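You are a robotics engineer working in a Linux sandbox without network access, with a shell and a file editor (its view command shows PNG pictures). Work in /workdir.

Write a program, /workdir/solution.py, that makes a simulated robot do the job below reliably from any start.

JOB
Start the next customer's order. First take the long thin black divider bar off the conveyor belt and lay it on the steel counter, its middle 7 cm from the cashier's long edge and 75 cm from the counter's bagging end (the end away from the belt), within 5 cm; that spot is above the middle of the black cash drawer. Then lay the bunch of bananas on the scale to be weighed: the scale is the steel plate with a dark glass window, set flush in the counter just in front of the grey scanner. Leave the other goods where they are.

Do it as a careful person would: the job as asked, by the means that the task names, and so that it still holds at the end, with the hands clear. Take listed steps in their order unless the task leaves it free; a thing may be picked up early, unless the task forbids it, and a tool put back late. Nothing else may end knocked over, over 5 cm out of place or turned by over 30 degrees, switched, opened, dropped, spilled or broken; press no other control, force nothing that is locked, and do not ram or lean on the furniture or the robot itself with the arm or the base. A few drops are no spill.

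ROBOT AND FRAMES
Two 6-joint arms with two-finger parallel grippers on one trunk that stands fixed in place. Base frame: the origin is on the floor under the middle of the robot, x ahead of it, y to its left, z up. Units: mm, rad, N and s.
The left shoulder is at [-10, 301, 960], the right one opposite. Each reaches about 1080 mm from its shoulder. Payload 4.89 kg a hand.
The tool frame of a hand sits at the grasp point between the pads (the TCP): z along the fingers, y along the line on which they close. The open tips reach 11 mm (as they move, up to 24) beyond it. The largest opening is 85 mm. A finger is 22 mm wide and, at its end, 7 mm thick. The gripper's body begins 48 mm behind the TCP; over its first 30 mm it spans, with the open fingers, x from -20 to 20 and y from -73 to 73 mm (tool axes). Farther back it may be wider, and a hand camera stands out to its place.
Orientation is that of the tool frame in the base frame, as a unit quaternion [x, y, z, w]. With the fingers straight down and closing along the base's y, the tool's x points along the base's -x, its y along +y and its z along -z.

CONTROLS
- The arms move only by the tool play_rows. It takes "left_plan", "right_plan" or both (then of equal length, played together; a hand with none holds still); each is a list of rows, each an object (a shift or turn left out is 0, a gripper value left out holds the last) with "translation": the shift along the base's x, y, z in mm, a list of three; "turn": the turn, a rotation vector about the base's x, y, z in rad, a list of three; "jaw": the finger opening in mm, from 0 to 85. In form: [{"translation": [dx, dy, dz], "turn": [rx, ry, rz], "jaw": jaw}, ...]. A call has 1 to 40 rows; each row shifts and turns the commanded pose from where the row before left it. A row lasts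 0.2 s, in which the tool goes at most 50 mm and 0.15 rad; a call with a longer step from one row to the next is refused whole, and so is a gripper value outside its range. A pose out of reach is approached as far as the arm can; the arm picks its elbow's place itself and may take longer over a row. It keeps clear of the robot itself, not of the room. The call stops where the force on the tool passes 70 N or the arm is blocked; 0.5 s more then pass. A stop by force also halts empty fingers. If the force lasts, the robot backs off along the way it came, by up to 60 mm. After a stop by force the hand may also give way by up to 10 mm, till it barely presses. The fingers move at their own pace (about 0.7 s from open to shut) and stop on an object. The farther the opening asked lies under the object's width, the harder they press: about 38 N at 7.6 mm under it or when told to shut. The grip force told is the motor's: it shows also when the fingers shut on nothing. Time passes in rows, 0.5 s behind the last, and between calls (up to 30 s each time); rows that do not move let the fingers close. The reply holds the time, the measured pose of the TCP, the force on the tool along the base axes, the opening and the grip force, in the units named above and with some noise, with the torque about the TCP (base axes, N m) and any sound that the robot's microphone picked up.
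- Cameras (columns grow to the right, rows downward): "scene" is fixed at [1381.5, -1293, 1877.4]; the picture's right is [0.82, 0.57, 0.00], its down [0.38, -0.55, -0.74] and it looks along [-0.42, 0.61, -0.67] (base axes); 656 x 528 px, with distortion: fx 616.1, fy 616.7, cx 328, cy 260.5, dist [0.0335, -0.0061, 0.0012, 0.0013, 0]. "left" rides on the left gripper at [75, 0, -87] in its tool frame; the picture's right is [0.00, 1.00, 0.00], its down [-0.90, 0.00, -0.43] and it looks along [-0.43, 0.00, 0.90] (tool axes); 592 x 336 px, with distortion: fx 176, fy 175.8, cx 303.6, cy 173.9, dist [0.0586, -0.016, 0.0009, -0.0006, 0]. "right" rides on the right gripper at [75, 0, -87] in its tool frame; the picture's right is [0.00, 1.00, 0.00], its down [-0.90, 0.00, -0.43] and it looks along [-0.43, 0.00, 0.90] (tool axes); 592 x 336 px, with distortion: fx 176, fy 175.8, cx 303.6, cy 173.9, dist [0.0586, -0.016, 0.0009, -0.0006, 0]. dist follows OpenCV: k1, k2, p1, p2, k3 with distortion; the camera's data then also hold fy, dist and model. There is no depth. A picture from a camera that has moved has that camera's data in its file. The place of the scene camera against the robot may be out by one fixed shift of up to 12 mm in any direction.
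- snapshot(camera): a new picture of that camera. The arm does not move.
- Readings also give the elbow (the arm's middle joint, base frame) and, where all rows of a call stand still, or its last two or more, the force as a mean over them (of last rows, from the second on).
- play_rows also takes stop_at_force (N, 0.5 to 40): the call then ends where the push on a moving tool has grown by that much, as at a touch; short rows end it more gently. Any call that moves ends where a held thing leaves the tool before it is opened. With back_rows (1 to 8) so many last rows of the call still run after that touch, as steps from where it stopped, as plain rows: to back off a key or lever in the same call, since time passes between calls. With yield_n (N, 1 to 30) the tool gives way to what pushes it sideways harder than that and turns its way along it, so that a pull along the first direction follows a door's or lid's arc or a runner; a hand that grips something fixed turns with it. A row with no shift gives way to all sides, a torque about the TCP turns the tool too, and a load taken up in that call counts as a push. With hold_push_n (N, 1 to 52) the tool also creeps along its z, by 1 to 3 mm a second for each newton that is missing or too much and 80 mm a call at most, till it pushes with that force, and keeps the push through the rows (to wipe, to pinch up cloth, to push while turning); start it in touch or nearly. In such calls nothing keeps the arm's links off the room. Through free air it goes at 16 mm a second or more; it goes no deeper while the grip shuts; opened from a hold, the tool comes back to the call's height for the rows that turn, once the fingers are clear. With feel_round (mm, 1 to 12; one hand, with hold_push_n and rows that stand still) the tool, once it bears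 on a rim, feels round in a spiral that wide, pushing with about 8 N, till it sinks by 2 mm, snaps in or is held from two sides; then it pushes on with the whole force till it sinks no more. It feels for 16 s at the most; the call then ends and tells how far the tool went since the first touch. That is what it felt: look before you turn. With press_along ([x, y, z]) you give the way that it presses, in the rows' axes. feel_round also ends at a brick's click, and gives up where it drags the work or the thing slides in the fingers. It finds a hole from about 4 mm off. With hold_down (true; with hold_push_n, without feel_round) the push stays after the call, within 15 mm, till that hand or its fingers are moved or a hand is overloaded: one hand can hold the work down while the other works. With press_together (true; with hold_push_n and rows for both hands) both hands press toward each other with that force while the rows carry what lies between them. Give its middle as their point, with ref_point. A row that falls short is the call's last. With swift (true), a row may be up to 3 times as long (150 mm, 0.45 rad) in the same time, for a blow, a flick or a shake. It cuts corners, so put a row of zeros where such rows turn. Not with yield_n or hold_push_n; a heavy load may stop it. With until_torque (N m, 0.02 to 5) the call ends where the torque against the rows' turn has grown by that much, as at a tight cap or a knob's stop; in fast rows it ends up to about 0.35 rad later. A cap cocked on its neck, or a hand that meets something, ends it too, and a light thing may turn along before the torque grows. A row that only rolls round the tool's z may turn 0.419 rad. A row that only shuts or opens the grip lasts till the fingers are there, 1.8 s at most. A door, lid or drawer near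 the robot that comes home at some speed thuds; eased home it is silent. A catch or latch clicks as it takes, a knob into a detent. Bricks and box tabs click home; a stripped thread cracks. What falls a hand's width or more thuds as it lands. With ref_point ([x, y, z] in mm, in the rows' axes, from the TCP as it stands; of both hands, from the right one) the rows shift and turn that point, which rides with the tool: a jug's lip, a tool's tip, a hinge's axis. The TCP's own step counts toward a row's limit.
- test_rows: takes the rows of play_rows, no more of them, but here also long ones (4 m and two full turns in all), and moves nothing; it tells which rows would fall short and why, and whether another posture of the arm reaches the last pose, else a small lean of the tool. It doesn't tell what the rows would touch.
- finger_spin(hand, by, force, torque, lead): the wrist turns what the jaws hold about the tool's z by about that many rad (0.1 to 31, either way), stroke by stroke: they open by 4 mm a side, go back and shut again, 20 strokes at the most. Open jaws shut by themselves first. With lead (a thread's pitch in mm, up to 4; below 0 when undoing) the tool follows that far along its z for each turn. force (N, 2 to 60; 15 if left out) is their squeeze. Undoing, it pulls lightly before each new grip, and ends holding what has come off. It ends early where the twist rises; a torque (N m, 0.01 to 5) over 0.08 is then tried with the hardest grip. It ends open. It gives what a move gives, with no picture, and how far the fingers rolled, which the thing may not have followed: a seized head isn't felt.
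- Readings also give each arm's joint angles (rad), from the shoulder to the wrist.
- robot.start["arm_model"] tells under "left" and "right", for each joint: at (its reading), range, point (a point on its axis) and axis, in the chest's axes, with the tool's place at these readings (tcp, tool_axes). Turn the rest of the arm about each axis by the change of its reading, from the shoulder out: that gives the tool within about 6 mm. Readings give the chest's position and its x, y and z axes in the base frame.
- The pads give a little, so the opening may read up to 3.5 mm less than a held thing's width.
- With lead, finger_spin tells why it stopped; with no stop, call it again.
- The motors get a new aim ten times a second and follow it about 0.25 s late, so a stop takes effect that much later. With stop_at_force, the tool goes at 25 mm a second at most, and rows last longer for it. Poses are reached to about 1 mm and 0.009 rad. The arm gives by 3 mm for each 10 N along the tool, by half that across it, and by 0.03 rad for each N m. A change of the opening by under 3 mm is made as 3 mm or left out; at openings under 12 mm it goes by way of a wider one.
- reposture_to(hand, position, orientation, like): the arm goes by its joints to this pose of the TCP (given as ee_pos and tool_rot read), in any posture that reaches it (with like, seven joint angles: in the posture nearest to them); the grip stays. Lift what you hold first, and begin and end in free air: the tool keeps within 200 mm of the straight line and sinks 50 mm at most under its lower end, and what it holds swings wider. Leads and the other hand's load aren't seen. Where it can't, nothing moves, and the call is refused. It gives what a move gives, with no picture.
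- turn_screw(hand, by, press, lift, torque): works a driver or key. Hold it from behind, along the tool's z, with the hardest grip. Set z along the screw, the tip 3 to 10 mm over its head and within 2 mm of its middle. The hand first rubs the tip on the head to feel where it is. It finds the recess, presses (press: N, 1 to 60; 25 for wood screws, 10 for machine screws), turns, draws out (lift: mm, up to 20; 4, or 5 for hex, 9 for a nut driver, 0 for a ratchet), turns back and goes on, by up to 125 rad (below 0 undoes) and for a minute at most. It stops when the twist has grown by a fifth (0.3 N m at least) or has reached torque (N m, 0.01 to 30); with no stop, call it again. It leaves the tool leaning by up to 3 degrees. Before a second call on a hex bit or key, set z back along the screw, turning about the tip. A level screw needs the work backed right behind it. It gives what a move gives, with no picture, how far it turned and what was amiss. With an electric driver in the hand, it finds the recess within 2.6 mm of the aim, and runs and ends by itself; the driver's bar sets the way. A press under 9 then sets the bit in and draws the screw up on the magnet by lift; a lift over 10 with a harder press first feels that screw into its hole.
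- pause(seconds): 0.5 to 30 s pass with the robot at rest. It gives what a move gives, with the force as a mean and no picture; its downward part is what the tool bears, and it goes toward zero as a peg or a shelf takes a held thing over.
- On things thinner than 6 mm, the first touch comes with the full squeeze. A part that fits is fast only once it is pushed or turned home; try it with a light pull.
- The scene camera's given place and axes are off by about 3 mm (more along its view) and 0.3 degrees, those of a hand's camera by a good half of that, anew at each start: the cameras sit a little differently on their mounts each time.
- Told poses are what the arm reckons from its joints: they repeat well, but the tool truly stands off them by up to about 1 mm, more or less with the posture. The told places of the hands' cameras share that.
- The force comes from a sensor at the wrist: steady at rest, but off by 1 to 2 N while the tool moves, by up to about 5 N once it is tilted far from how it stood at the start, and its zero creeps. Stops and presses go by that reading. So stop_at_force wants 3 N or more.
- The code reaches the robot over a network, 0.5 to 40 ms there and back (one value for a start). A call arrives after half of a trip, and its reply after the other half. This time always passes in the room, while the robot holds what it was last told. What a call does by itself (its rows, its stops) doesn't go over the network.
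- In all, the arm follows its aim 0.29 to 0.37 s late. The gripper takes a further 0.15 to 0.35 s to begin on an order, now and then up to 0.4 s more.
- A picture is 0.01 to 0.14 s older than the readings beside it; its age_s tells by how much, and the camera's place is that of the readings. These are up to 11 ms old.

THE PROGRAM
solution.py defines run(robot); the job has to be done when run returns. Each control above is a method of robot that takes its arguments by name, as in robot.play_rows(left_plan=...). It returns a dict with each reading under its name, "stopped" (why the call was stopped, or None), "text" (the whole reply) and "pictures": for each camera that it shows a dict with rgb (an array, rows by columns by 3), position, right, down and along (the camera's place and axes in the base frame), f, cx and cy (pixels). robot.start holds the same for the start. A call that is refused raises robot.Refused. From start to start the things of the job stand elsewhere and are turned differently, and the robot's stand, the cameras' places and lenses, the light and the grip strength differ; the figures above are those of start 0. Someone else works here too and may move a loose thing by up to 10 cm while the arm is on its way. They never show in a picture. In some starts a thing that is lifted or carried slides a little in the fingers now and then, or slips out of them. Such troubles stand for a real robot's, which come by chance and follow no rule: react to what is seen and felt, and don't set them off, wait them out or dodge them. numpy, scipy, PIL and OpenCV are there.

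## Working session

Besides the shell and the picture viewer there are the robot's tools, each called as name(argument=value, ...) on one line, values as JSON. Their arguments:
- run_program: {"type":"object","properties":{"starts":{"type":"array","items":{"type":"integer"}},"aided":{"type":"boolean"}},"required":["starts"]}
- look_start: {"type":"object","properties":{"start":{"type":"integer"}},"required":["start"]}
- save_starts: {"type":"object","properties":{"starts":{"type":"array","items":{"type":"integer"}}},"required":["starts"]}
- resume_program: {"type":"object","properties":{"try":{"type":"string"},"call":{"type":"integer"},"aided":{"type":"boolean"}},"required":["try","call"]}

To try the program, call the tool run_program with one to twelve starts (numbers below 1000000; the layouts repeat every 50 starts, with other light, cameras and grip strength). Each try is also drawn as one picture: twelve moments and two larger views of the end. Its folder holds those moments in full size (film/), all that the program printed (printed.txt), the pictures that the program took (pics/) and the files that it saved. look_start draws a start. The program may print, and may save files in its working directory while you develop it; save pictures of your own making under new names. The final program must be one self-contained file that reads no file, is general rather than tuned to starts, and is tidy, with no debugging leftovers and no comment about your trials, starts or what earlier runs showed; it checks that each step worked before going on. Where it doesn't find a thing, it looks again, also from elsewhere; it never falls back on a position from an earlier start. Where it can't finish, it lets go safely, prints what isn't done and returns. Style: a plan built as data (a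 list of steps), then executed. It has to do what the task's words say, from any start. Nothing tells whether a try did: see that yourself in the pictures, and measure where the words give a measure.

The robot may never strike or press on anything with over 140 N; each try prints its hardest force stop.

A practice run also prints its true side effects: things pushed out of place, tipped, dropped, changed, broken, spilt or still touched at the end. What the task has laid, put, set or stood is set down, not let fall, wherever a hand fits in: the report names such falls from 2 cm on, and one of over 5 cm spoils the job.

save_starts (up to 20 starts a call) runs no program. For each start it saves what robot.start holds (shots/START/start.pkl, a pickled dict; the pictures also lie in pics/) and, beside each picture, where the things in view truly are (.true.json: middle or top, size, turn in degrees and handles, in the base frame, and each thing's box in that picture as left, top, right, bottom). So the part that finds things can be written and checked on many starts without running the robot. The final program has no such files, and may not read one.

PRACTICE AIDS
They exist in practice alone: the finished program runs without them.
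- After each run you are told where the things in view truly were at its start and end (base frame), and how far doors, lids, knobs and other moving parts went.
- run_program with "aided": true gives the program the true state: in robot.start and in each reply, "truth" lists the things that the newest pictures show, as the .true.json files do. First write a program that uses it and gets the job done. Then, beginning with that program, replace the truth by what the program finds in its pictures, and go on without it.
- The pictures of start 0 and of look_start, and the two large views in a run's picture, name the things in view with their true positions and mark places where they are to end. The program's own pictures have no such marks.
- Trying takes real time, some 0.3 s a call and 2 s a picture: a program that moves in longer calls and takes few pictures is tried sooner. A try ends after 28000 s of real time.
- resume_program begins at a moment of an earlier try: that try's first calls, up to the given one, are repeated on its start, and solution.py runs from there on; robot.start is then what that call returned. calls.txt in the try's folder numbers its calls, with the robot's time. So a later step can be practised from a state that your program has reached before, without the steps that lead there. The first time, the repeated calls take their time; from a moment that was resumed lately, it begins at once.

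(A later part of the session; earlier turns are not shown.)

```bash
cd /workdir; cat dev/hooks.py; for s in 23 21 1; do echo == $s; cat runs/008_start$s/log.txt | cut -c1-220 | head -70; done; ls runs
```

```text
# ===== development hooks
import pickle as _pk, time as _time
_log=open('log.txt','w'); _T={}; _data=[]; _last={}
def _L(*a): _log.write(' '.join(str(x) for x in a)+'\n'); _log.flush()
_print=print
def print(*a): _print(*a); _L('##',*a)
def _tp(n):
    B=_T.get(n)
    return None if B is None else np.array([*(B.get('centre') or B['top'])[:2],np.radians(B['yaw'])])
class _R:
    def __init__(s,r): s.r=r; s.start=r.start; s.Refused=r.Refused; s.u(r.start)
    def u(s,r):
        for t in r.get('truth') or []: _T[t['name']]=t
        if 'right_width' in r: _last.update(r)
        return r
    def show(s,n,r,h='right'): _L(n,r['time_s'],r[h+'_ee_pos'],'F',r[h+'_force'],'w',r[h+'_width'],r[h+'_grip_force'],'q',r[h+'_joint angles'],r['stopped'] or '',[l for l in r['text'].split('\n') if 'sound' in l or 'heard' in l] or '')
    def play_rows(s,**k):
        h='left' if 'left_plan' in k else 'right'; r=s.u(s.r.play_rows(**k)); row=k[h+'_plan'][0]
        s.show(f"jaw{row['jaw']:.0f}" if 'jaw' in row else 'feel' if 'stop_at_force' in k else 'go',r,h); return r
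    def pause(s,**k): r=s.u(s.r.pause(**k)); s.show('pause',r); return r
    def snapshot(s,camera):
        r=s.u(s.r.snapshot(camera=camera)); _data.append(['?',r['pictures'][camera],dict(_T),None if camera=='scene' else _last[camera+'_width']]); return r
def _spy(name,thing,per):
    f=globals()[name]
    def g(view,*a):
        t0=_time.process_time(); p=f(view,*a); t=_tp(thing); _data[-1][0]=(name,a)
        if t is not None and thing=='scale': t=t*[1,1,0]+([0,0,0] if name=='find_scale' else [-455,1167,0])
        e=None if p is None or t is None else np.r_[to_local(t,p[:2]),np.degrees(wrap(p[2]-t[2],-per/2,per))].round(1)
        _L('>>',name,'scene' if _data[-1][3] is None else '',None if p is None else (p*[1,1,57.3]).round(),'err',e,'true',None if t is None else (t*[1,1,57.3]).round(),f'{_time.process_time()-t0:.1f}s')
        if _CHEAT and name=='find_bar' and t is not None and (e is None or np.abs(e).max()>20): _L('>> CHEAT'); return t
        return p
    globals()[name]=g
for _a in (('find_front_end','scale',7),('find_corner','scale',7),('find_scale','scale',7),('find_bar','lane divider bar',np.pi),('track_bar','lane divider bar',np.pi),('find_bunch','bunch of bananas',2*np.pi),('track_bunch','bunch of bananas',2*np.pi)): _spy(*_a)
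_run=run
def run(robot):
    try: _run(_R(robot))
    finally: _pk.dump(_data,open('data.pkl','wb'))
_CHEAT=False
== 23
go 3.5 [329.7, 449.5, 1200.2] F [0.0, -0.7, -0.7] w 85.0 0.1 q [-0.754, -0.71, 0.0, 1.906, 1.321, 1.45, -0.749]  
>> find_front_end  [396. 690.   0.] err [ -9.3 -59.5   0. ] true [405. 750.   0.] 0.3s
go 7.2 [375.5, 891.4, 1199.9] F [-0.1, -0.4, 0.2] w 85.0 0.0 q [-1.293, 0.096, 0.0, 1.346, 1.487, 1.403, -1.292]  
>> find_corner  [406. 752.  -0.] err [ 0.7  2.5 -0.3] true [405. 750.   0.] 3.1s
## done: measure the counter
go 12.6 [734.3, -422.8, 1119.6] F [-1.1, -1.1, 1.0] w 85.0 0.0 q [-0.239, 0.202, 0.0, 1.555, 2.154, 1.477, -0.216]  
>> find_scale  [ 867. -420.   -0.] err [ 6.6 -3.4 -0.3] true [ 860. -417.    0.] 0.1s
## done: find the scale
>> find_bunch scene None err None true [ 617. -227.   -6.] 0.2s
go 15.3 [546.5, -219.5, 1134.9] F [-0.2, -1.1, -0.1] w 85.0 0.1 q [0.155, -0.089, 0.0, 1.765, 1.939, 1.618, 0.155]  
>> find_bunch  [ 616. -227.  354.] err [-1.2 -0.6 -0.1] true [ 617. -227.   -6.] 0.2s
go 19.0 [870.3, -590.5, 1099.8] F [-0.6, -1.3, 0.8] w 85.0 0.1 q [-0.443, 0.522, 0.0, 1.264, 2.349, 1.319, -0.37]  
>> find_bar  [1133. -420.   22.] err [ -36.5 -193.6   40.5] true [1038. -593.  162.] 0.5s
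>> CHEAT
jaw52 21.5 [870.3, -590.2, 1099.8] F [-0.5, -1.5, 1.1] w 52.3 0.0 q [-0.443, 0.522, 0.0, 1.265, 2.351, 1.319, -0.37]  
go 23.5 [1012.0, -584.2, 956.9] F [-1.3, -0.2, 1.8] w 52.3 0.1 q [-0.309, 1.073, 0.0, 0.571, 2.077, 1.573, 0.003]  
>> track_bar  [1075. -606.  -18.] err [-39.    1.5   0.5] true [1038. -593.  162.] 0.0s
## lay the divider bar on the counter: it no longer lies where it was seen
go 24.9 [986.1, -576.1, 1029.6] F [-1.3, -0.8, 1.3] w 52.3 0.1 q [-0.309, 0.948, 0.0, 0.623, 2.005, 1.573, 0.003]  
>> find_bunch scene [ 613. -224.   -6.] err [-4.   2.5  0.3] true [ 617. -227.   -6.] 0.2s
go 29.0 [558.3, -223.7, 1134.8] F [-0.5, -1.4, 0.9] w 52.3 0.0 q [0.141, -0.066, 0.0, 1.742, 1.937, 1.611, 0.141]  
jaw85 30.9 [558.3, -223.7, 1134.7] F [-0.4, -1.4, 0.7] w 85.0 0.2 q [0.141, -0.066, 0.0, 1.742, 1.937, 1.611, 0.141]  
>> find_bunch  [ 616. -227.  354.] err [-0.7 -0.5  0.1] true [ 617. -227.   -6.] 0.2s
go 34.7 [888.6, -592.6, 1099.7] F [-1.1, -1.1, 1.5] w 85.0 0.0 q [-0.435, 0.569, 0.0, 1.187, 2.32, 1.33, -0.361]  
>> find_bar  [ 994. -439.   12.] err [  89.8 -132.7   30.2] true [1038. -593.  162.] 0.5s
>> CHEAT
jaw52 37.2 [888.7, -592.7, 1099.4] F [-1.1, -1.1, 1.4] w 52.3 0.0 q [-0.435, 0.569, 0.0, 1.189, 2.321, 1.33, -0.361]  
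go 39.1 [1011.9, -584.7, 957.8] F [-1.1, -0.9, 1.9] w 52.3 0.1 q [-0.311, 1.068, 0.0, 0.579, 2.087, 1.571, 0.005]  
>> track_bar  [1073. -606.  -18.] err [-37.5   2.    0.2] true [1038. -593.  162.] 0.0s
## lay the divider bar on the counter: it no longer lies where it was seen
go 40.5 [985.7, -576.4, 1029.8] F [-1.1, -1.0, 0.8] w 52.3 0.1 q [-0.311, 0.942, 0.0, 0.637, 2.018, 1.571, 0.005]  
>> find_bunch scene [ 613. -224.   -6.] err [-4.   2.5  0.3] true [ 617. -227.   -6.] 0.2s
go 44.7 [558.7, -223.3, 1135.2] F [-0.3, -1.0, 0.7] w 52.3 0.0 q [0.141, -0.063, 0.0, 1.738, 1.934, 1.611, 0.141]  
jaw85 46.6 [558.6, -223.4, 1135.1] F [-0.2, -1.0, 0.9] w 85.0 0.1 q [0.141, -0.063, 0.0, 1.738, 1.934, 1.611, 0.141]  
>> find_bunch  [ 617. -227.  354.] err [-0.4 -0.5  0.2] true [ 617. -227.   -6.] 0.2s
go 50.4 [887.3, -593.4, 1099.1] F [-0.8, -1.1, 1.5] w 85.0 0.1 q [-0.436, 0.567, 0.0, 1.194, 2.323, 1.328, -0.365]  
>> find_bar  [1117. -422.   24.] err [ -22.  -186.7   42.1] true [1038. -593.  162.] 0.5s
>> CHEAT
jaw52 52.6 [887.2, -593.2, 1099.3] F [-0.9, -1.3, 1.1] w 52.3 0.1 q [-0.436, 0.565, 0.0, 1.194, 2.325, 1.33, -0.365]  
go 54.5 [1012.2, -583.8, 957.5] F [-0.9, -0.4, 0.7] w 52.3 0.1 q [-0.309, 1.07, 0.0, 0.578, 2.086, 1.574, 0.009]  
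>> track_bar  [1074. -608.  -18.] err [-39.    2.8  -0.2] true [1038. -593.  162.] 0.0s
## lay the divider bar on the counter: it no longer lies where it was seen
go 55.9 [985.6, -575.5, 1029.7] F [-1.2, -0.9, 1.4] w 52.3 0.0 q [-0.309, 0.942, 0.0, 0.635, 2.016, 1.574, 0.009]  
>> find_bunch scene [ 613. -224.   -6.] err [-4.   2.6  0.3] true [ 617. -227.   -6.] 0.2s
go 60.1 [558.5, -224.4, 1134.7] F [0.0, -1.2, 0.5] w 52.3 0.0 q [0.14, -0.065, 0.0, 1.74, 1.932, 1.609, 0.143]  
jaw85 62.0 [558.5, -224.4, 1134.9] F [-0.1, -1.3, 0.3] w 85.0 0.0 q [0.138, -0.065, 0.0, 1.738, 1.932, 1.609, 0.143]  
>> find_bunch  [ 616. -228.  354.] err [-0.6 -0.6  0.1] true [ 617. -227.   -6.] 0.2s
go 65.8 [887.0, -592.7, 1099.8] F [-0.6, -1.3, 0.8] w 85.0 0.1 q [-0.435, 0.564, 0.0, 1.201, 2.334, 1.33, -0.365]  
>> find_bar  [ 994. -439.   12.] err [  89.5 -132.8   30.3] true [1038. -593.  162.] 0.5s
>> CHEAT
jaw52 68.1 [887.2, -592.6, 1099.6] F [-0.8, -1.3, 0.9] w 52.3 0.0 q [-0.435, 0.564, 0.0, 1.201, 2.335, 1.33, -0.365]  
go 70.0 [1011.9, -583.8, 957.5] F [-0.8, -1.1, 0.9] w 52.3 0.1 q [-0.309, 1.072, 0.0, 0.571, 2.075, 1.574, 0.002]  
>> track_bar  [1075. -607.  -18.] err [-39.    1.8   0.4] true [1038. -593.  162.] 0.0s
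## lay the divider bar on the counter: it no longer lies where it was seen
go 71.4 [986.1, -575.6, 1029.4] F [-1.5, -1.0, 0.8] w 52.3 0.1 q [-0.311, 0.949, 0.0, 0.621, 2.002, 1.569, 0.003]  
>> find_bunch scene [ 613. -224.   -6.] err [-4.4  2.3 -0.1] true [ 617. -227.   -6.] 0.2s
go 75.5 [558.7, -224.9, 1135.1] F [0.1, -1.5, 0.9] w 52.3 0.0 q [0.138, -0.066, 0.0, 1.744, 1.939, 1.609, 0.138]  
jaw85 77.3 [558.8, -225.1, 1134.9] F [-0.1, -1.6, 1.0] w 85.0 0.0 q [0.138, -0.066, 0.0, 1.744, 1.939, 1.607, 0.136]  
>> find_bunch  [ 616. -227.  354.] err [-0.7 -0.3 -0. ] true [ 617. -227.   -6.] 0.2s
go 81.0 [887.7, -591.7, 1099.3] F [-0.6, -1.8, 0.9] w 85.0 0.0 q [-0.433, 0.567, 0.0, 1.192, 2.321, 1.333, -0.358]  
>> find_bar  [1115. -423.   24.] err [ -21.2 -185.3   41.9] true [1038. -593.  162.] 0.6s
>> CHEAT
jaw52 83.4 [887.6, -591.4, 1099.5] F [-0.6, -1.5, 1.0] w 52.3 0.1 q [-0.431, 0.567, 0.0, 1.194, 2.323, 1.333, -0.356]  
go 85.3 [1011.8, -584.5, 957.2] F [-1.5, -1.1, 1.4] w 52.3 0.0 q [-0.311, 1.063, 0.0, 0.593, 2.103, 1.573, 0.007]  
>> track_bar  [1076. -608.  -18.] err [-40.5   2.5  -0.2] true [1038. -593.  162.] 0.0s
## lay the divider bar on the counter: it no longer lies where it was seen
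go 86.7 [985.4, -576.1, 1029.4] F [-0.8, -0.6, 0.8] w 52.3 0.1 q [-0.307, 0.941, 0.0, 0.642, 2.025, 1.58, 0.007]  
>> find_bunch scene [ 613. -224.   -6.] err [-4.3  2.3  0. ] true [ 617. -227.   -6.] 0.2s
go 90.9 [557.7, -223.7, 1135.0] F [-0.5, -1.3, 0.2] w 52.3 0.1 q [0.14, -0.068, 0.0, 1.744, 1.937, 1.609, 0.145]  
jaw85 92.8 [557.8, -223.7, 1135.0] F [-0.4, -1.3, 0.2] w 85.0 0.1 q [0.14, -0.068, 0.0, 1.744, 1.937, 1.609, 0.145]  
== 21
go 3.7 [330.5, 449.6, 1200.1] F [-0.1, -0.1, -0.3] w 85.3 0.1 q [-0.747, -0.707, 0.0, 1.904, 1.323, 1.454, -0.744]  
>> find_front_end  [346. 675.   0.] err [ -9.  -74.6   0. ] true [355. 750.   0.] 0.3s
go 7.1 [325.6, 876.5, 1200.0] F [-0.2, -0.5, 0.2] w 85.3 0.1 q [-1.384, 0.003, 0.0, 1.438, 1.475, 1.396, -1.377]  
>> find_corner  [354. 753.   0.] err [-1.   3.4  0. ] true [355. 750.   0.] 3.1s
## done: measure the counter
go 12.5 [687.9, -419.7, 1119.8] F [-0.2, 0.0, 0.4] w 85.3 0.0 q [-0.255, 0.091, 0.0, 1.684, 2.173, 1.471, -0.237]  
>> find_scale  [ 817. -417.    0.] err [ 7. -0.  0.] true [ 810. -417.    0.] 0.1s
## done: find the scale
>> find_bunch scene None err None true [ 549. -220. -179.] 0.2s
go 15.1 [498.4, -217.2, 1135.4] F [0.2, 0.7, 0.5] w 85.3 0.1 q [0.175, -0.195, 0.0, 1.854, 1.92, 1.613, 0.173]  
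>> find_bunch  [ 550. -219.  181.] err [-0.6 -0.6 -0.2] true [ 549. -220. -179.] 0.2s
go 18.8 [823.5, -586.5, 1099.8] F [-0.4, 0.8, 1.3] w 85.3 0.0 q [-0.469, 0.412, 0.0, 1.429, 2.398, 1.307, -0.398]  
>> find_bar  [ 992. -581.  168.] err [ -0.  -13.1   5.6] true [ 988. -593.  162.] 0.5s
jaw52 21.1 [823.4, -586.2, 1099.9] F [-0.1, 0.5, 1.2] w 52.5 0.0 q [-0.469, 0.41, 0.0, 1.431, 2.4, 1.307, -0.398]  
go 22.7 [897.5, -559.2, 957.3] F [-0.2, 0.1, 1.2] w 52.5 0.0 q [-0.339, 0.719, 0.0, 1.234, 2.388, 1.518, -0.105]  
>> track_bar  [ 992. -579.  -13.] err [  0.1 -14.6   5.3] true [ 988. -593.  162.] 0.0s
feel 26.1 [923.6, -563.8, 897.9] F [-0.3, 0.8, -0.1] w 52.5 0.0 q [-0.332, 0.841, 0.0, 1.175, 2.45, 1.522, -0.099]  
>> track_bar  [1002. -569.  -17.] err [ -6.2 -27.7   1.3] true [ 988. -593.  162.] 0.0s
## lay the divider bar on the counter: it no longer lies where it was seen
go 27.6 [896.5, -557.9, 1029.5] F [0.2, 0.7, 0.6] w 52.5 0.0 q [-0.333, 0.661, 0.0, 1.134, 2.231, 1.529, -0.105]  
>> find_bunch scene [ 550. -216.  180.] err [-1.2 -4.2 -1.1] true [ 549. -220. -179.] 0.2s
go 31.5 [494.9, -216.6, 1135.0] F [0.6, 0.3, 0.5] w 52.5 0.0 q [0.178, -0.201, 0.0, 1.857, 1.915, 1.616, 0.173]  
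jaw85 33.4 [495.0, -216.6, 1135.0] F [0.4, 0.3, 0.3] w 85.3 0.1 q [0.178, -0.201, 0.0, 1.857, 1.915, 1.616, 0.173]  
>> find_bunch  [ 550. -219.  181.] err [-0.5 -0.7 -0.2] true [ 549. -220. -179.] 0.2s
go 37.1 [842.4, -580.3, 1100.0] F [0.0, 0.9, 0.9] w 85.3 0.2 q [-0.449, 0.452, 0.0, 1.367, 2.377, 1.318, -0.379]  
>> find_bar  [ 950. -439.   11.] err [  84.2 -134.9   29.4] true [ 988. -593.  162.] 0.5s
>> CHEAT
jaw52 39.5 [842.3, -580.1, 1099.9] F [0.0, 1.5, 1.2] w 52.1 0.1 q [-0.449, 0.45, 0.0, 1.377, 2.395, 1.316, -0.377]  
go 41.4 [962.0, -584.5, 957.3] F [-0.1, 0.1, 1.2] w 52.1 0.1 q [-0.328, 0.899, 0.0, 0.901, 2.236, 1.571, -0.01]  
>> track_bar  [1029. -608.  -18.] err [-43.5   1.2  -0.2] true [ 988. -593.  162.] 0.0s
## lay the divider bar on the counter: it no longer lies where it was seen
go 42.7 [935.7, -576.1, 1029.9] F [0.1, 0.1, 0.0] w 52.5 0.2 q [-0.33, 0.78, 0.0, 0.93, 2.143, 1.562, -0.009]  
>> find_bunch scene [ 550. -215.  180.] err [-1.5 -4.5 -1. ] true [ 549. -220. -179.] 0.2s
go 46.8 [494.3, -215.8, 1134.4] F [0.1, 0.4, -0.1] w 52.5 0.0 q [0.182, -0.201, 0.0, 1.859, 1.916, 1.618, 0.178]  
jaw85 48.5 [494.4, -215.8, 1134.4] F [0.1, 0.3, 0.1] w 85.3 0.1 q [0.182, -0.201, 0.0, 1.859, 1.916, 1.618, 0.178]  
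>> find_bunch  [ 549. -219.  181.] err [-0.5 -0.6  0. ] true [ 549. -220. -179.] 0.2s
go 52.1 [838.6, -593.2, 1100.7] F [-0.5, 0.4, 0.6] w 85.3 0.1 q [-0.469, 0.45, 0.0, 1.368, 2.372, 1.306, -0.401]  
>> find_bar  [ 950. -437.   13.] err [  84.8 -136.5   30.9] true [ 988. -593.  162.] 0.5s
>> CHEAT
jaw52 54.5 [838.5, -592.9, 1100.7] F [-0.4, 0.3, 0.2] w 52.1 0.0 q [-0.468, 0.45, 0.0, 1.368, 2.372, 1.307, -0.4]  
go 56.4 [961.4, -584.8, 957.6] F [0.3, 1.0, 1.3] w 52.5 0.0 q [-0.328, 0.895, 0.0, 0.913, 2.248, 1.569, -0.009]  
>> track_bar  [1029. -607.  -18.] err [-43.5   1.   -0.2] true [ 988. -593.  162.] 0.0s
## lay the divider bar on the counter: it no longer lies where it was seen
go 57.8 [935.0, -575.8, 1029.5] F [0.0, 0.6, -0.1] w 52.5 0.0 q [-0.328, 0.775, 0.0, 0.944, 2.159, 1.569, -0.009]  
>> find_bunch scene [ 550. -216.  180.] err [-1.2 -4.4 -0.9] true [ 549. -220. -179.] 0.2s
go 61.8 [495.1, -216.1, 1133.9] F [0.5, 0.2, 0.1] w 52.1 0.0 q [0.18, -0.199, 0.0, 1.857, 1.915, 1.616, 0.173]  
jaw85 63.5 [495.2, -216.1, 1134.4] F [0.2, 0.1, 0.2] w 85.3 0.0 q [0.18, -0.199, 0.0, 1.855, 1.913, 1.616, 0.173]  
>> find_bunch  [ 549. -219.  181.] err [-0.4 -0.9  0. ] true [ 549. -220. -179.] 0.2s
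go 67.2 [838.1, -593.2, 1100.6] F [-0.5, 1.7, 1.0] w 85.3 0.1 q [-0.471, 0.449, 0.0, 1.372, 2.374, 1.302, -0.398]  
>> find_bar  [1063. -421.   24.] err [ -18.2 -186.3   42. ] true [ 988. -593.  162.] 0.5s
>> CHEAT
jaw52 69.5 [838.0, -592.8, 1100.7] F [-0.2, 1.2, 0.8] w 52.1 0.0 q [-0.469, 0.449, 0.0, 1.372, 2.375, 1.302, -0.398]  
go 71.3 [962.2, -584.1, 957.1] F [0.0, -0.1, 1.0] w 52.1 0.0 q [-0.326, 0.899, 0.0, 0.906, 2.243, 1.571, -0.007]  
>> track_bar  [1026. -607.  -18.] err [-40.5   1.5  -0.3] true [ 988. -593.  162.] 0.0s
## lay the divider bar on the counter: it no longer lies where it was seen
go 72.7 [936.3, -576.0, 1029.4] F [0.0, 0.3, 0.4] w 52.1 0.1 q [-0.328, 0.78, 0.0, 0.935, 2.152, 1.571, -0.009]  
>> find_bunch scene [ 550. -216.  180.] err [-1.1 -4.3 -1.3] true [ 549. -220. -179.] 0.2s
go 76.8 [495.1, -216.0, 1134.8] F [0.3, 0.8, 0.2] w 52.1 0.1 q [0.178, -0.199, 0.0, 1.855, 1.911, 1.614, 0.173]  
jaw85 78.7 [495.2, -216.0, 1134.8] F [0.1, 0.7, 0.2] w 85.3 0.1 q [0.178, -0.199, 0.0, 1.855, 1.911, 1.614, 0.173]  
>> find_bunch  [ 549. -219.  181.] err [-0.5 -0.7 -0.2] true [ 549. -220. -179.] 0.2s
go 82.4 [838.0, -593.3, 1099.7] F [0.0, 0.8, 1.1] w 85.3 0.1 q [-0.469, 0.45, 0.0, 1.372, 2.374, 1.304, -0.396]  
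>> find_bar  [ 943. -440.   12.] err [  90.6 -131.9   30.2] true [ 988. -593.  162.] 0.5s
>> CHEAT
jaw52 84.7 [837.9, -592.9, 1099.8] F [0.0, 1.0, 1.2] w 52.1 0.1 q [-0.469, 0.449, 0.0, 1.372, 2.375, 1.306, -0.394]  
go 86.5 [962.7, -584.1, 957.2] F [-0.2, 0.7, 0.8] w 52.1 0.1 q [-0.326, 0.897, 0.0, 0.909, 2.25, 1.571, -0.01]  
>> track_bar  [1028. -607.  -18.] err [-42.    1.2  -0.2] true [ 988. -593.  162.] 0.0s
## lay the divider bar on the counter: it no longer lies where it was seen
go 87.9 [935.6, -575.5, 1029.3] F [0.1, 0.4, 0.0] w 52.1 0.0 q [-0.326, 0.775, 0.0, 0.946, 2.162, 1.571, -0.01]  
>> find_bunch scene [ 550. -216.  180.] err [-1.3 -4.4 -0.6] true [ 549. -220. -179.] 0.2s
go 92.0 [494.5, -216.0, 1134.6] F [0.0, 0.5, 0.4] w 52.1 0.2 q [0.182, -0.201, 0.0, 1.855, 1.913, 1.618, 0.178]  
== 1
go 3.5 [329.6, 449.3, 1200.1] F [0.8, 0.1, 0.3] w 85.3 0.1 q [-0.752, -0.712, 0.0, 1.908, 1.323, 1.45, -0.744]  
>> find_front_end  [441. 699.   0.] err [-13.8 -51.1   0. ] true [455. 750.   0.] 0.3s
go 7.1 [420.8, 899.9, 1199.6] F [0.7, 0.8, 0.5] w 85.3 0.1 q [-1.22, 0.171, 0.0, 1.264, 1.494, 1.407, -1.213]  
>> find_corner  [455. 753.   0.] err [0.2 2.9 0. ] true [455. 750.   0.] 3.0s
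## done: measure the counter
go 12.4 [788.5, -419.6, 1119.4] F [-0.6, -0.4, 1.2] w 85.3 0.1 q [-0.213, 0.33, 0.0, 1.393, 2.128, 1.487, -0.194]  
>> find_scale  [ 915. -417.    0.] err [ 5.2 -0.   0. ] true [ 910. -417.    0.] 0.1s
## done: find the scale
>> find_bunch scene [ 679. -223.  359.] err [6.5 4.4 0.4] true [ 672. -227.   -1.] 0.2s
go 15.0 [623.4, -222.8, 1134.4] F [-0.4, -0.2, 0.5] w 85.3 0.1 q [0.124, 0.082, 0.0, 1.593, 1.936, 1.602, 0.12]  
>> find_bunch  [ 669. -226.  359.] err [-2.8  1.  -0.2] true [ 672. -227.   -1.] 0.2s
go 18.5 [925.2, -588.0, 1099.9] F [-0.3, -0.5, 1.7] w 85.3 0.0 q [-0.407, 0.66, 0.0, 1.044, 2.278, 1.342, -0.342]  
>> find_bar  [1051. -437.   11.] err [  83.1 -137.    29.2] true [1088. -593.  162.] 0.5s
>> CHEAT
jaw52 20.7 [925.0, -588.0, 1100.4] F [0.0, -0.5, 1.4] w 52.4 0.0 q [-0.407, 0.66, 0.0, 1.045, 2.278, 1.342, -0.342]  
go 22.5 [995.8, -562.4, 957.2] F [-1.1, -0.2, 0.8] w 52.4 0.0 q [-0.291, 0.995, 0.0, 0.721, 2.152, 1.576, 0.024]  
>> track_bar  [1086. -594.  -19.] err [ 1.5  1.5 -0.6] true [1088. -593.  162.] 0.0s
feel 25.9 [1019.4, -571.3, 897.6] F [-0.4, 0.5, 1.6] w 52.4 0.1 q [-0.291, 1.126, 0.0, 0.621, 2.183, 1.587, 0.03]  
>> track_bar  [1087. -592.  -18.] err [ 1.5 -0.2 -0.1] true [1088. -593.  162.] 0.0s
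pause 26.9 [1019.4, -571.3, 897.7] F [-0.2, 0.4, 0.9] w 52.4 0.1 q [-0.291, 1.124, 0.0, 0.623, 2.183, 1.587, 0.03]  
jaw0 28.8 [1019.4, -571.4, 897.8] F [-0.5, 0.3, 0.6] w 28.1 41.1 q [-0.291, 1.124, 0.0, 0.623, 2.185, 1.585, 0.028]  
go 30.4 [1019.1, -571.6, 922.3] F [0.1, -0.4, -0.9] w 28.1 41.3 q [-0.291, 1.11, 0.0, 0.586, 2.131, 1.587, 0.03]  
>> find_bunch scene [ 678. -223.   -0.] err [6.4 4.3 0.5] true [ 672. -227.   -1.] 0.2s
go 34.0 [789.0, -493.7, 922.9] F [-0.1, -0.6, -0.5] w 28.1 41.4 q [-0.279, 0.517, 0.0, 1.681, 2.635, 1.587, 0.042]  
go 38.0 [488.8, -394.5, 922.9] F [-0.3, -0.6, -0.4] w 28.1 42.2 q [-0.236, -0.127, 0.0, 2.499, 2.805, 1.609, 0.08]  
go 43.0 [525.2, -347.5, 923.1] F [-0.5, -0.3, -1.8] w 28.1 41.6 q [0.087, 0.15, 0.0, 2.063, 2.178, 2.007, 1.663]  
go 47.9 [525.7, 73.5, 922.8] F [-1.2, -1.0, -1.0] w 28.1 41.9 q [0.73, 0.702, 0.0, 1.161, 1.557, 1.89, 2.353]  
go 48.9 [525.1, 72.0, 923.2] F [-0.9, -0.9, -1.4] w 28.1 42.4 q [0.728, 0.696, 0.0, 1.168, 1.56, 1.89, 2.351]  
feel 50.9 [524.3, 72.1, 898.3] F [-0.9, -1.5, 0.6] w 28.1 41.5 q [0.735, 0.721, 0.0, 1.196, 1.606, 1.908, 2.354] stopped in row 2 (right hand): the force on the tool changed by as much as was asked; the commanded pose no
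jaw52 52.6 [524.6, 72.1, 898.3] F [-0.9, -0.3, -0.9] w 52.1 0.1 q [0.73, 0.712, 0.0, 1.21, 1.627, 1.892, 2.342]  
go 54.0 [524.1, 100.1, 1030.0] F [-0.7, -0.4, -1.0] w 52.1 0.1 q [0.756, 0.705, 0.0, 0.876, 1.279, 1.883, 2.368]  
go 57.7 [520.8, 1.3, 1134.9] F [0.5, 0.0, 0.7] w 52.1 0.1 q [0.581, 0.178, 0.0, 1.475, 1.876, 1.716, 0.569]  
jaw85 59.7 [520.8, 1.4, 1134.9] F [0.6, 0.2, 0.8] w 85.3 0.0 q [0.581, 0.178, 0.0, 1.475, 1.876, 1.716, 0.569]  
>> find_bar  [522.   0.  90.] err [0.  2.8 0.1] true [525.   0.  90.] 0.5s
## done: lay the divider bar on the counter
>> find_bunch scene [ 678. -223.  359.] err [6.  4.2 0.3] true [ 672. -227.   -1.] 0.2s
go 62.8 [622.9, -222.4, 1134.8] F [-0.6, 0.5, 0.8] w 85.3 0.1 q [0.126, 0.082, 0.0, 1.592, 1.932, 1.604, 0.12]  
>> find_bunch  [ 669. -226.  359.] err [-3.3  1.3 -0.3] true [ 672. -227.   -1.] 0.2s
jaw64 64.8 [622.9, -222.6, 1134.9] F [-0.4, 0.8, 0.8] w 64.0 0.1 q [0.126, 0.082, 0.0, 1.592, 1.932, 1.604, 0.12]  
go 66.7 [737.8, -227.2, 966.2] F [-0.2, 0.4, 0.4] w 64.0 0.1 q [0.086, 0.538, 0.0, 1.335, 1.873, 1.571, 0.106]  
>> track_bunch  [ 670. -226.   -2.] err [-2.   1.4 -0.7] true [ 672. -227.   -1.] 0.0s
feel 70.0 [738.9, -227.4, 901.1] F [-0.2, 0.3, 0.2] w 64.0 0.1 q [0.086, 0.597, 0.0, 1.417, 2.014, 1.571, 0.115]  
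>> track_bunch  [ 671. -225.   -2.] err [-0.9  2.2 -1.1] true [ 672. -227.   -1.] 0.0s
pause 71.1 [738.9, -227.3, 901.3] F [-0.3, -0.1, 0.4] w 64.0 0.1 q [0.086, 0.597, 0.0, 1.417, 2.014, 1.571, 0.115]  
jaw46 72.7 [738.9, -227.4, 901.3] F [-0.1, -0.1, 0.2] w 45.9 0.0 q [0.086, 0.597, 0.0, 1.417, 2.014, 1.571, 0.115]  
jaw43 74.0 [738.9, -227.4, 901.3] F [-0.2, 0.3, 0.3] w 43.2 0.0 q [0.086, 0.597, 0.0, 1.417, 2.014, 1.571, 0.115]  
jaw40 75.2 [739.0, -227.5, 901.4] F [0.4, -0.3, 0.7] w 40.0 0.6 q [0.086, 0.597, 0.0, 1.417, 2.014, 1.571, 0.113]  
jaw37 76.5 [739.1, -227.7, 901.5] F [0.7, -1.1, 0.0] w 37.3 0.8 q [0.086, 0.597, 0.0, 1.417, 2.014, 1.573, 0.113]  
jaw34 78.2 [738.8, -227.4, 899.6] F [-0.4, 0.1, -0.1] w 34.3 0.0 q [0.086, 0.597, 0.0, 1.422, 2.021, 1.574, 0.115] stopped in row 3 (right hand): the held thing left the tool; the commanded pose is now the measured one 
jaw31 79.5 [738.7, -227.4, 899.7] F [-0.7, 0.2, -0.1] w 31.3 0.1 q [0.087, 0.597, 0.0, 1.422, 2.023, 1.574, 0.117]  
jaw28 80.7 [738.8, -227.3, 899.5] F [0.3, 0.3, 0.1] w 29.2 7.1 q [0.087, 0.597, 0.0, 1.424, 2.026, 1.576, 0.117]  
jaw25 82.4 [739.1, -227.5, 899.2] F [1.0, 0.1, 0.6] w 27.3 15.7 q [0.087, 0.597, 0.0, 1.424, 2.028, 1.574, 0.115]  
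go 84.0 [739.2, -227.6, 926.3] F [0.0, 0.2, -5.7] w 27.5 17.3 q [0.084, 0.574, 0.0, 1.384, 1.955, 1.567, 0.115]  
pause 85.0 [739.2, -227.6, 926.3] F [-0.2, 0.5, -5.8] w 27.5 17.1 q [0.084, 0.574, 0.0, 1.386, 1.957, 1.569, 0.115]  
go 88.4 [774.3, -419.3, 926.3] F [-0.3, 0.0, -5.4] w 28.9 21.3 q [-0.187, 0.593, 0.0, 1.354, 1.944, 1.571, -0.159]  
pause 89.4 [774.3, -419.3, 926.4] F [-0.4, -0.2, -5.4] w 28.9 21.7 q [-0.187, 0.593, 0.0, 1.354, 1.944, 1.571, -0.159]  
go 98.0 [657.9, -467.3, 925.8] F [-0.1, 0.2, -5.1] w 28.9 22.2 q [-0.304, 0.346, 0.0, 1.737, 2.077, 1.573, 2.019]  
go 99.7 [644.7, -451.1, 925.1] F [-0.1, 0.1, -5.2] w 28.9 22.6 q [-0.284, 0.314, 0.0, 1.78, 2.091, 1.569, 2.332]  
pause 100.7 [644.6, -451.4, 925.4] F [-0.1, -0.1, -5.7] w 28.9 22.4 q [-0.284, 0.314, 0.0, 1.78, 2.089, 1.571, 2.33]  
go 103.6 [855.9, -451.4, 926.7] F [-0.4, 0.9, -4.9] w 28.9 22.1 q [-0.208, 0.791, 0.0, 1.014, 1.812, 1.573, 2.416]  
feel 104.8 [855.6, -451.3, 920.7] F [-0.4, -0.5, -5.1] w 28.9 22.3 q [-0.209, 0.798, 0.0, 1.016, 1.812, 1.567, 2.412] stopped in row 1 (right hand): the force on the tool changed by as much as was asked; the commanded po
jaw64 106.4 [856.0, -451.3, 920.8] F [-0.9, 0.2, 0.5] w 64.5 0.0 q [-0.209, 0.799, 0.0, 1.012, 1.812, 1.567, 2.414]  
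go 107.9 [855.7, -451.5, 1030.3] F [-0.5, -0.1, -0.2] w 64.5 0.0 q [-0.208, 0.757, 0.0, 0.805, 1.566, 1.574, 2.416]  
>> find_bunch scene [ 929. -419.  208.] err [-9.9  5.3  1.3] true [ 918. -419. -153.] 0.2s
go 113.6 [819.2, -419.1, 1115.2] F [0.0, -0.4, 0.5] w 64.5 0.0 q [-0.204, 0.387, 0.0, 1.351, 2.194, 1.487, -0.188]  
jaw85 115.2 [819.2, -419.0, 1115.3] F [0.0, -0.4, 0.6] w 85.3 0.1 q [-0.204, 0.387, 0.0, 1.351, 2.194, 1.487, -0.187]  
>> find_bunch  [ 916. -421.  207.] err [2.5 0.4 0.1] true [ 918. -419. -153.] 0.5s
## done: lay the bananas on the scale
003_start0
004_start0
004_start4
005_start1
005_start2
005_start3
005_start4
006_start1
006_start4
007_start0
007_start12
007_start15
007_start2
007_start23
007_start5
008_start1
008_start21
008_start23
```

```bash
cd /workdir; sed -n 330,425p dev/core.py; cat dev/show.py dev/common.py dev/ev.py dev/mont.py; ls runs/008_start23 runs/008_start23/pics | head -40
```

```text
    return pose if agreement > 0.6 else None


def track_bunch(view, pose):
    """The bananas from close by, if they still lie about there."""
    agreement, pose = fit_bunch(view, yellow_outlines(view), pose)
    return pose if agreement > 0.4 else None


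# ---------------------------------------------------------------- hands

def tool_rotation(yaw, tilt):
    return Rotation.from_euler("ZY", [yaw, np.pi - tilt])


class Hand:
    """One arm with its gripper and camera."""

    def __init__(self, robot, side):
        self.robot, self.side = robot, side
        self.reply = robot.start
        self.jaw = min(self.reading("width"), 85.0)

    def reading(self, name):
        return self.reply[f"{self.side}_{name}"]

    @property
    def pose(self):
        _, closing, fingers = Rotation.from_quat(self.reading("tool_rot")).as_matrix().T
        yaw = np.arctan2(-closing[0], closing[1])
        tilt = np.arctan2(fingers[:2] @ unit(yaw), -fingers[2])
        return np.array([*self.reading("ee_pos"), yaw, tilt])

    @property
    def holds(self):
        return self.reading("grip_force") > 3 and self.reading("width") > 15

    def look(self):
        picture = self.robot.snapshot(camera=self.side)["pictures"][self.side]
        return View(picture, self.reading("width"))

    def load(self):
        """The downward force on the hand at rest."""
        self.reply = self.robot.pause(seconds=0.5)
        return -self.reading("force")[2]

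    def set_jaw(self, opening):
        self.jaw = float(opening)
        self._play([{"jaw": self.jaw}, {}, {}])

    def squeeze(self, force):
        """Close step by step until the fingers press with at least this force."""
        while self.reading("grip_force") < force and self.jaw > 16:
            self.set_jaw(self.jaw - JAW_STEP)

    def move(self, *poses, pace=1.0):
        """Go through the poses in free air."""
        for path in (poses, poses[-1:]):
            stopped = self._follow(path, pace)
            if stopped:
                raise Trouble(stopped)
            if np.linalg.norm(self.pose[:3] - poses[-1][:3]) < 4:
                return
        raise Trouble(f"the {self.side} hand doesn't reach its aim")

    def feel(self, pose):
        """Go slowly toward the pose; True if a touch ended the move."""
        return bool(self._follow([pose], 0.5, stop_at_force=TOUCH_N))

    def rise(self):
        """Draw the hand back along its fingers, clear of the goods."""
        pose = self.pose
        missing = COUNTER_Z + TRAVEL_HEIGHT - pose[2]
        if missing > 5:
            back = backed_off(pose, min(missing, HOVER))
            self.move(back, np.array([*back[:2], pose[2] + missing, *pose[3:]]))

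    def travel(self, pose):
        """Go to the pose over the tops of the goods."""
        self.rise()
        above = np.array([*pose[:2], max(pose[2], COUNTER_Z + TRAVEL_HEIGHT), *pose[3:]])
        self.move(above, pose)

    def _follow(self, poses, pace, **options):
        limits = pace * np.array([40.0, 0.12])
        last = self.pose
        rotation = Rotation.from_quat(self.reading("tool_rot"))
        rows = []
        for aim in poses:
            change = [np.linalg.norm(aim[:3] - last[:3]), np.linalg.norm(aim[3:] - last[3:])]
            for pose in np.linspace(last, aim, int(max(change / limits)) + 2)[1:]:
                turned = tool_rotation(*pose[3:])
                rows.append({"translation": (pose[:3] - last[:3]).tolist(),
                             "turn": (turned * rotation.inv()).as_rotvec().tolist()})
                last, rotation = pose, turned
        for first in range(0, len(rows), 40):
from common import *
import sys,glob
def runs(pat='*'):
    for f in sorted(glob.glob(f'/workdir/runs/{pat}/data.pkl')): yield f.split('/')[-2],pickle.load(open(f,'rb'))
def grid(ims,cols,k=1):
    ims=[cv2.resize(i,None,fx=k,fy=k,interpolation=cv2.INTER_AREA) for i in ims]
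    h=max(i.shape[0] for i in ims); w=max(i.shape[1] for i in ims)
    M=np.zeros((h*-(-len(ims)//cols),w*cols,3),np.uint8)
    for i,im in enumerate(ims): M[i//cols*h:i//cols*h+im.shape[0],i%cols*w:i%cols*w+im.shape[1]]=im
    return M
if __name__=='__main__':
    tags=sys.argv[2].split(','); ims=[]
    for n,d in runs(sys.argv[1]):
        for t in tags:
            ims.append([p['rgb'] for tag,p,T,w in d if tag==t][-1])
    save('/tmp/a.jpg',grid(ims,len(tags),float(sys.argv[3])))
import json,pickle,os,numpy as np,cv2
def load(s):
    d=pickle.load(open(f'/workdir/shots/{s}/start.pkl','rb'))
    T={}
    for c in ('scene','left','right'):
        for t in json.load(open(f'/workdir/shots/{s}/pics/000_{c}.true.json'))['things']: T[t['name']]=t
    return d,T
def origin(T):
    "counter frame: x=0 at the edge, y=0 at the bar's goal"
    s=T['scale']['top']; return np.array([s[0]-455,s[1]+417,0.])
def project(p,P):
    d=np.asarray(P,float)-p['position']
    z=d@p['along']; zz=np.maximum(z,1e-3); x=d@p['right']/zz; y=d@p['down']/zz
    k1,k2,p1,p2,k3=p['dist']; r=x*x+y*y
    g=1+k1*r+k2*r*r+k3*r**3
    u=(x*g+2*p1*x*y+p2*(r+2*x*x))*p['f']+p['cx']; v=(y*g+p1*(r+2*y*y)+2*p2*x*y)*p['fy']+p['cy']
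    bad=(z<1)|(r>4.2)
    return np.stack([np.where(bad,-1e4,u),np.where(bad,-1e4,v)],-1)
def ray(p,uv):
    K=np.array([[p['f'],0,p['cx']],[0,p['fy'],p['cy']],[0,0,1]])
    n=cv2.undistortPoints(np.array(uv,float).reshape(-1,1,2),K,np.array(p['dist'])).reshape(-1,2)
    return n[:,:1]*p['right']+n[:,1:]*p['down']+p['along']
def ortho(p,x0,x1,y0,y1,z=870,res=2,o=(0,0,0)):
    X,Y=np.meshgrid(np.arange(x0,x1,res),np.arange(y1,y0,-res))
    uv=project(p,np.stack([X+o[0],Y+o[1],np.full(X.shape,z)],-1)).astype(np.float32)
    h,w=p['rgb'].shape[:2]
    ok=(uv[...,0]>=0)&(uv[...,0]<w-1)&(uv[...,1]>=0)&(uv[...,1]<h-1)
    return cv2.remap(p['rgb'],uv[...,0],uv[...,1],cv2.INTER_LINEAR),ok
def loadpic(path):
    p=json.load(open(path.replace('.png','.json')))
    for k in ('position','right','down','along','dist'): p[k]=np.array(p[k],float)
    p['rgb']=cv2.imread(path)[...,::-1].copy(); return p
def save(n,im): cv2.imwrite(n,np.ascontiguousarray(im[...,::-1]) if im.ndim==3 else im)
import sys,time,re,types
from show import *
src=open('/workdir/dev/core.py').read()
src=re.sub(r'return pose if (\w+) > ([\d.]+) else None',r'return pose, \1',src)
C=types.ModuleType('C'); exec(src,C.__dict__)
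def tp(B): return np.array([*(B.get('centre') or B['top'])[:2],np.radians(B['yaw'])])
def err(r,t,per=2*np.pi):
    p,s=r
    if p is None: return 'none'
    e=C.to_local(t,p[:2]); return f'({e[0]:.0f},{e[1]:.0f},{np.degrees(C.wrap(p[2]-t[2],-per/2,per)):.1f}|{s:.2f})'
if __name__=='__main__':
  for n,d in runs(sys.argv[1]):
    out=[]
    for tag,p,T,w in d:
        v=C.View(p,None if tag[0]=='S' else w); sc=tp(T['scale'])*[1,1,0]; co=sc+[-455,1167,0]; bar=tp(T['lane divider bar']); ban=tp(T['bunch of bananas']); t0=time.time()
        if tag=='L1': r=C.find_front_end(v); g=r[0]; out.append(tag+err(r,co))
        if tag=='L2': out.append(tag+err(C.find_corner(v,g),co))
        if tag in('R1','R2','S1'): out.append(tag+'sc'+err(C.find_scale(v,sc+[30,50,0],0),sc))
        if tag in('R1','R2','S1','B1','B6','S3'): out.append(tag+'bar'+err(C.find_bar(v,bar+[-100,100,0]),bar,np.pi))
        if tag in('B2','B3'): out.append(tag+err(C.track_bar(v,bar+[4,3,.01]),bar))
        if tag in('R1','S1','S3','S4','N1','N6'): out.append(tag+'ban'+err(C.find_bunch(v,ban+[100,0,0]),ban))
        if tag in('N2','N3'): out.append(tag+err(C.track_bunch(v,ban+[4,3,.03]),ban))
        if time.time()-t0>2: out.append(f'[{time.time()-t0:.0f}s]')
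    print(n,' '.join(out))
import sys,cv2,numpy as np
out,cols,k=sys.argv[1],int(sys.argv[2]),float(sys.argv[3]); fs=sys.argv[4:]
ims=[cv2.resize(cv2.imread(f),None,fx=k,fy=k,interpolation=cv2.INTER_AREA if k<1 else cv2.INTER_CUBIC) for f in fs]
h=max(i.shape[0] for i in ims); w=max(i.shape[1] for i in ims)
M=np.zeros((h*-(-len(ims)//cols),w*cols,3),np.uint8)
for i,(im,f) in enumerate(zip(ims,fs)):
    cv2.putText(im,f.replace('runs/','').replace('/pics',''),(4,14),0,.45,(0,255,0))
    M[i//cols*h:i//cols*h+im.shape[0],i%cols*w:i%cols*w+im.shape[1]]=im
cv2.imwrite(out,M)
runs/008_start23:
calls.txt
data.pkl
film
film.png
log.txt
pics
printed.txt
solution.py

runs/008_start23/pics:
000_left.json
000_left.png
000_right.json
000_right.png
000_scene.json
000_scene.png
002_left.json
002_left.png
005_left.json
005_left.png
008_right.json
008_right.png
009_scene.json
009_scene.png
011_right.json
011_right.png
014_right.json
014_right.png
017_right.json
017_right.png
020_scene.json
020_scene.png
024_right.json
024_right.png
026_right.json
026_right.png
030_right.json
030_right.png
032_scene.json
```

```bash
cd /workdir; python3 dev/mont.py /tmp/a.jpg 2 1.4 runs/008_start23/pics/{008,011,014,017}_right.png runs/008_start21/pics/{014,017}_right.png
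```

```text
(no output)
```

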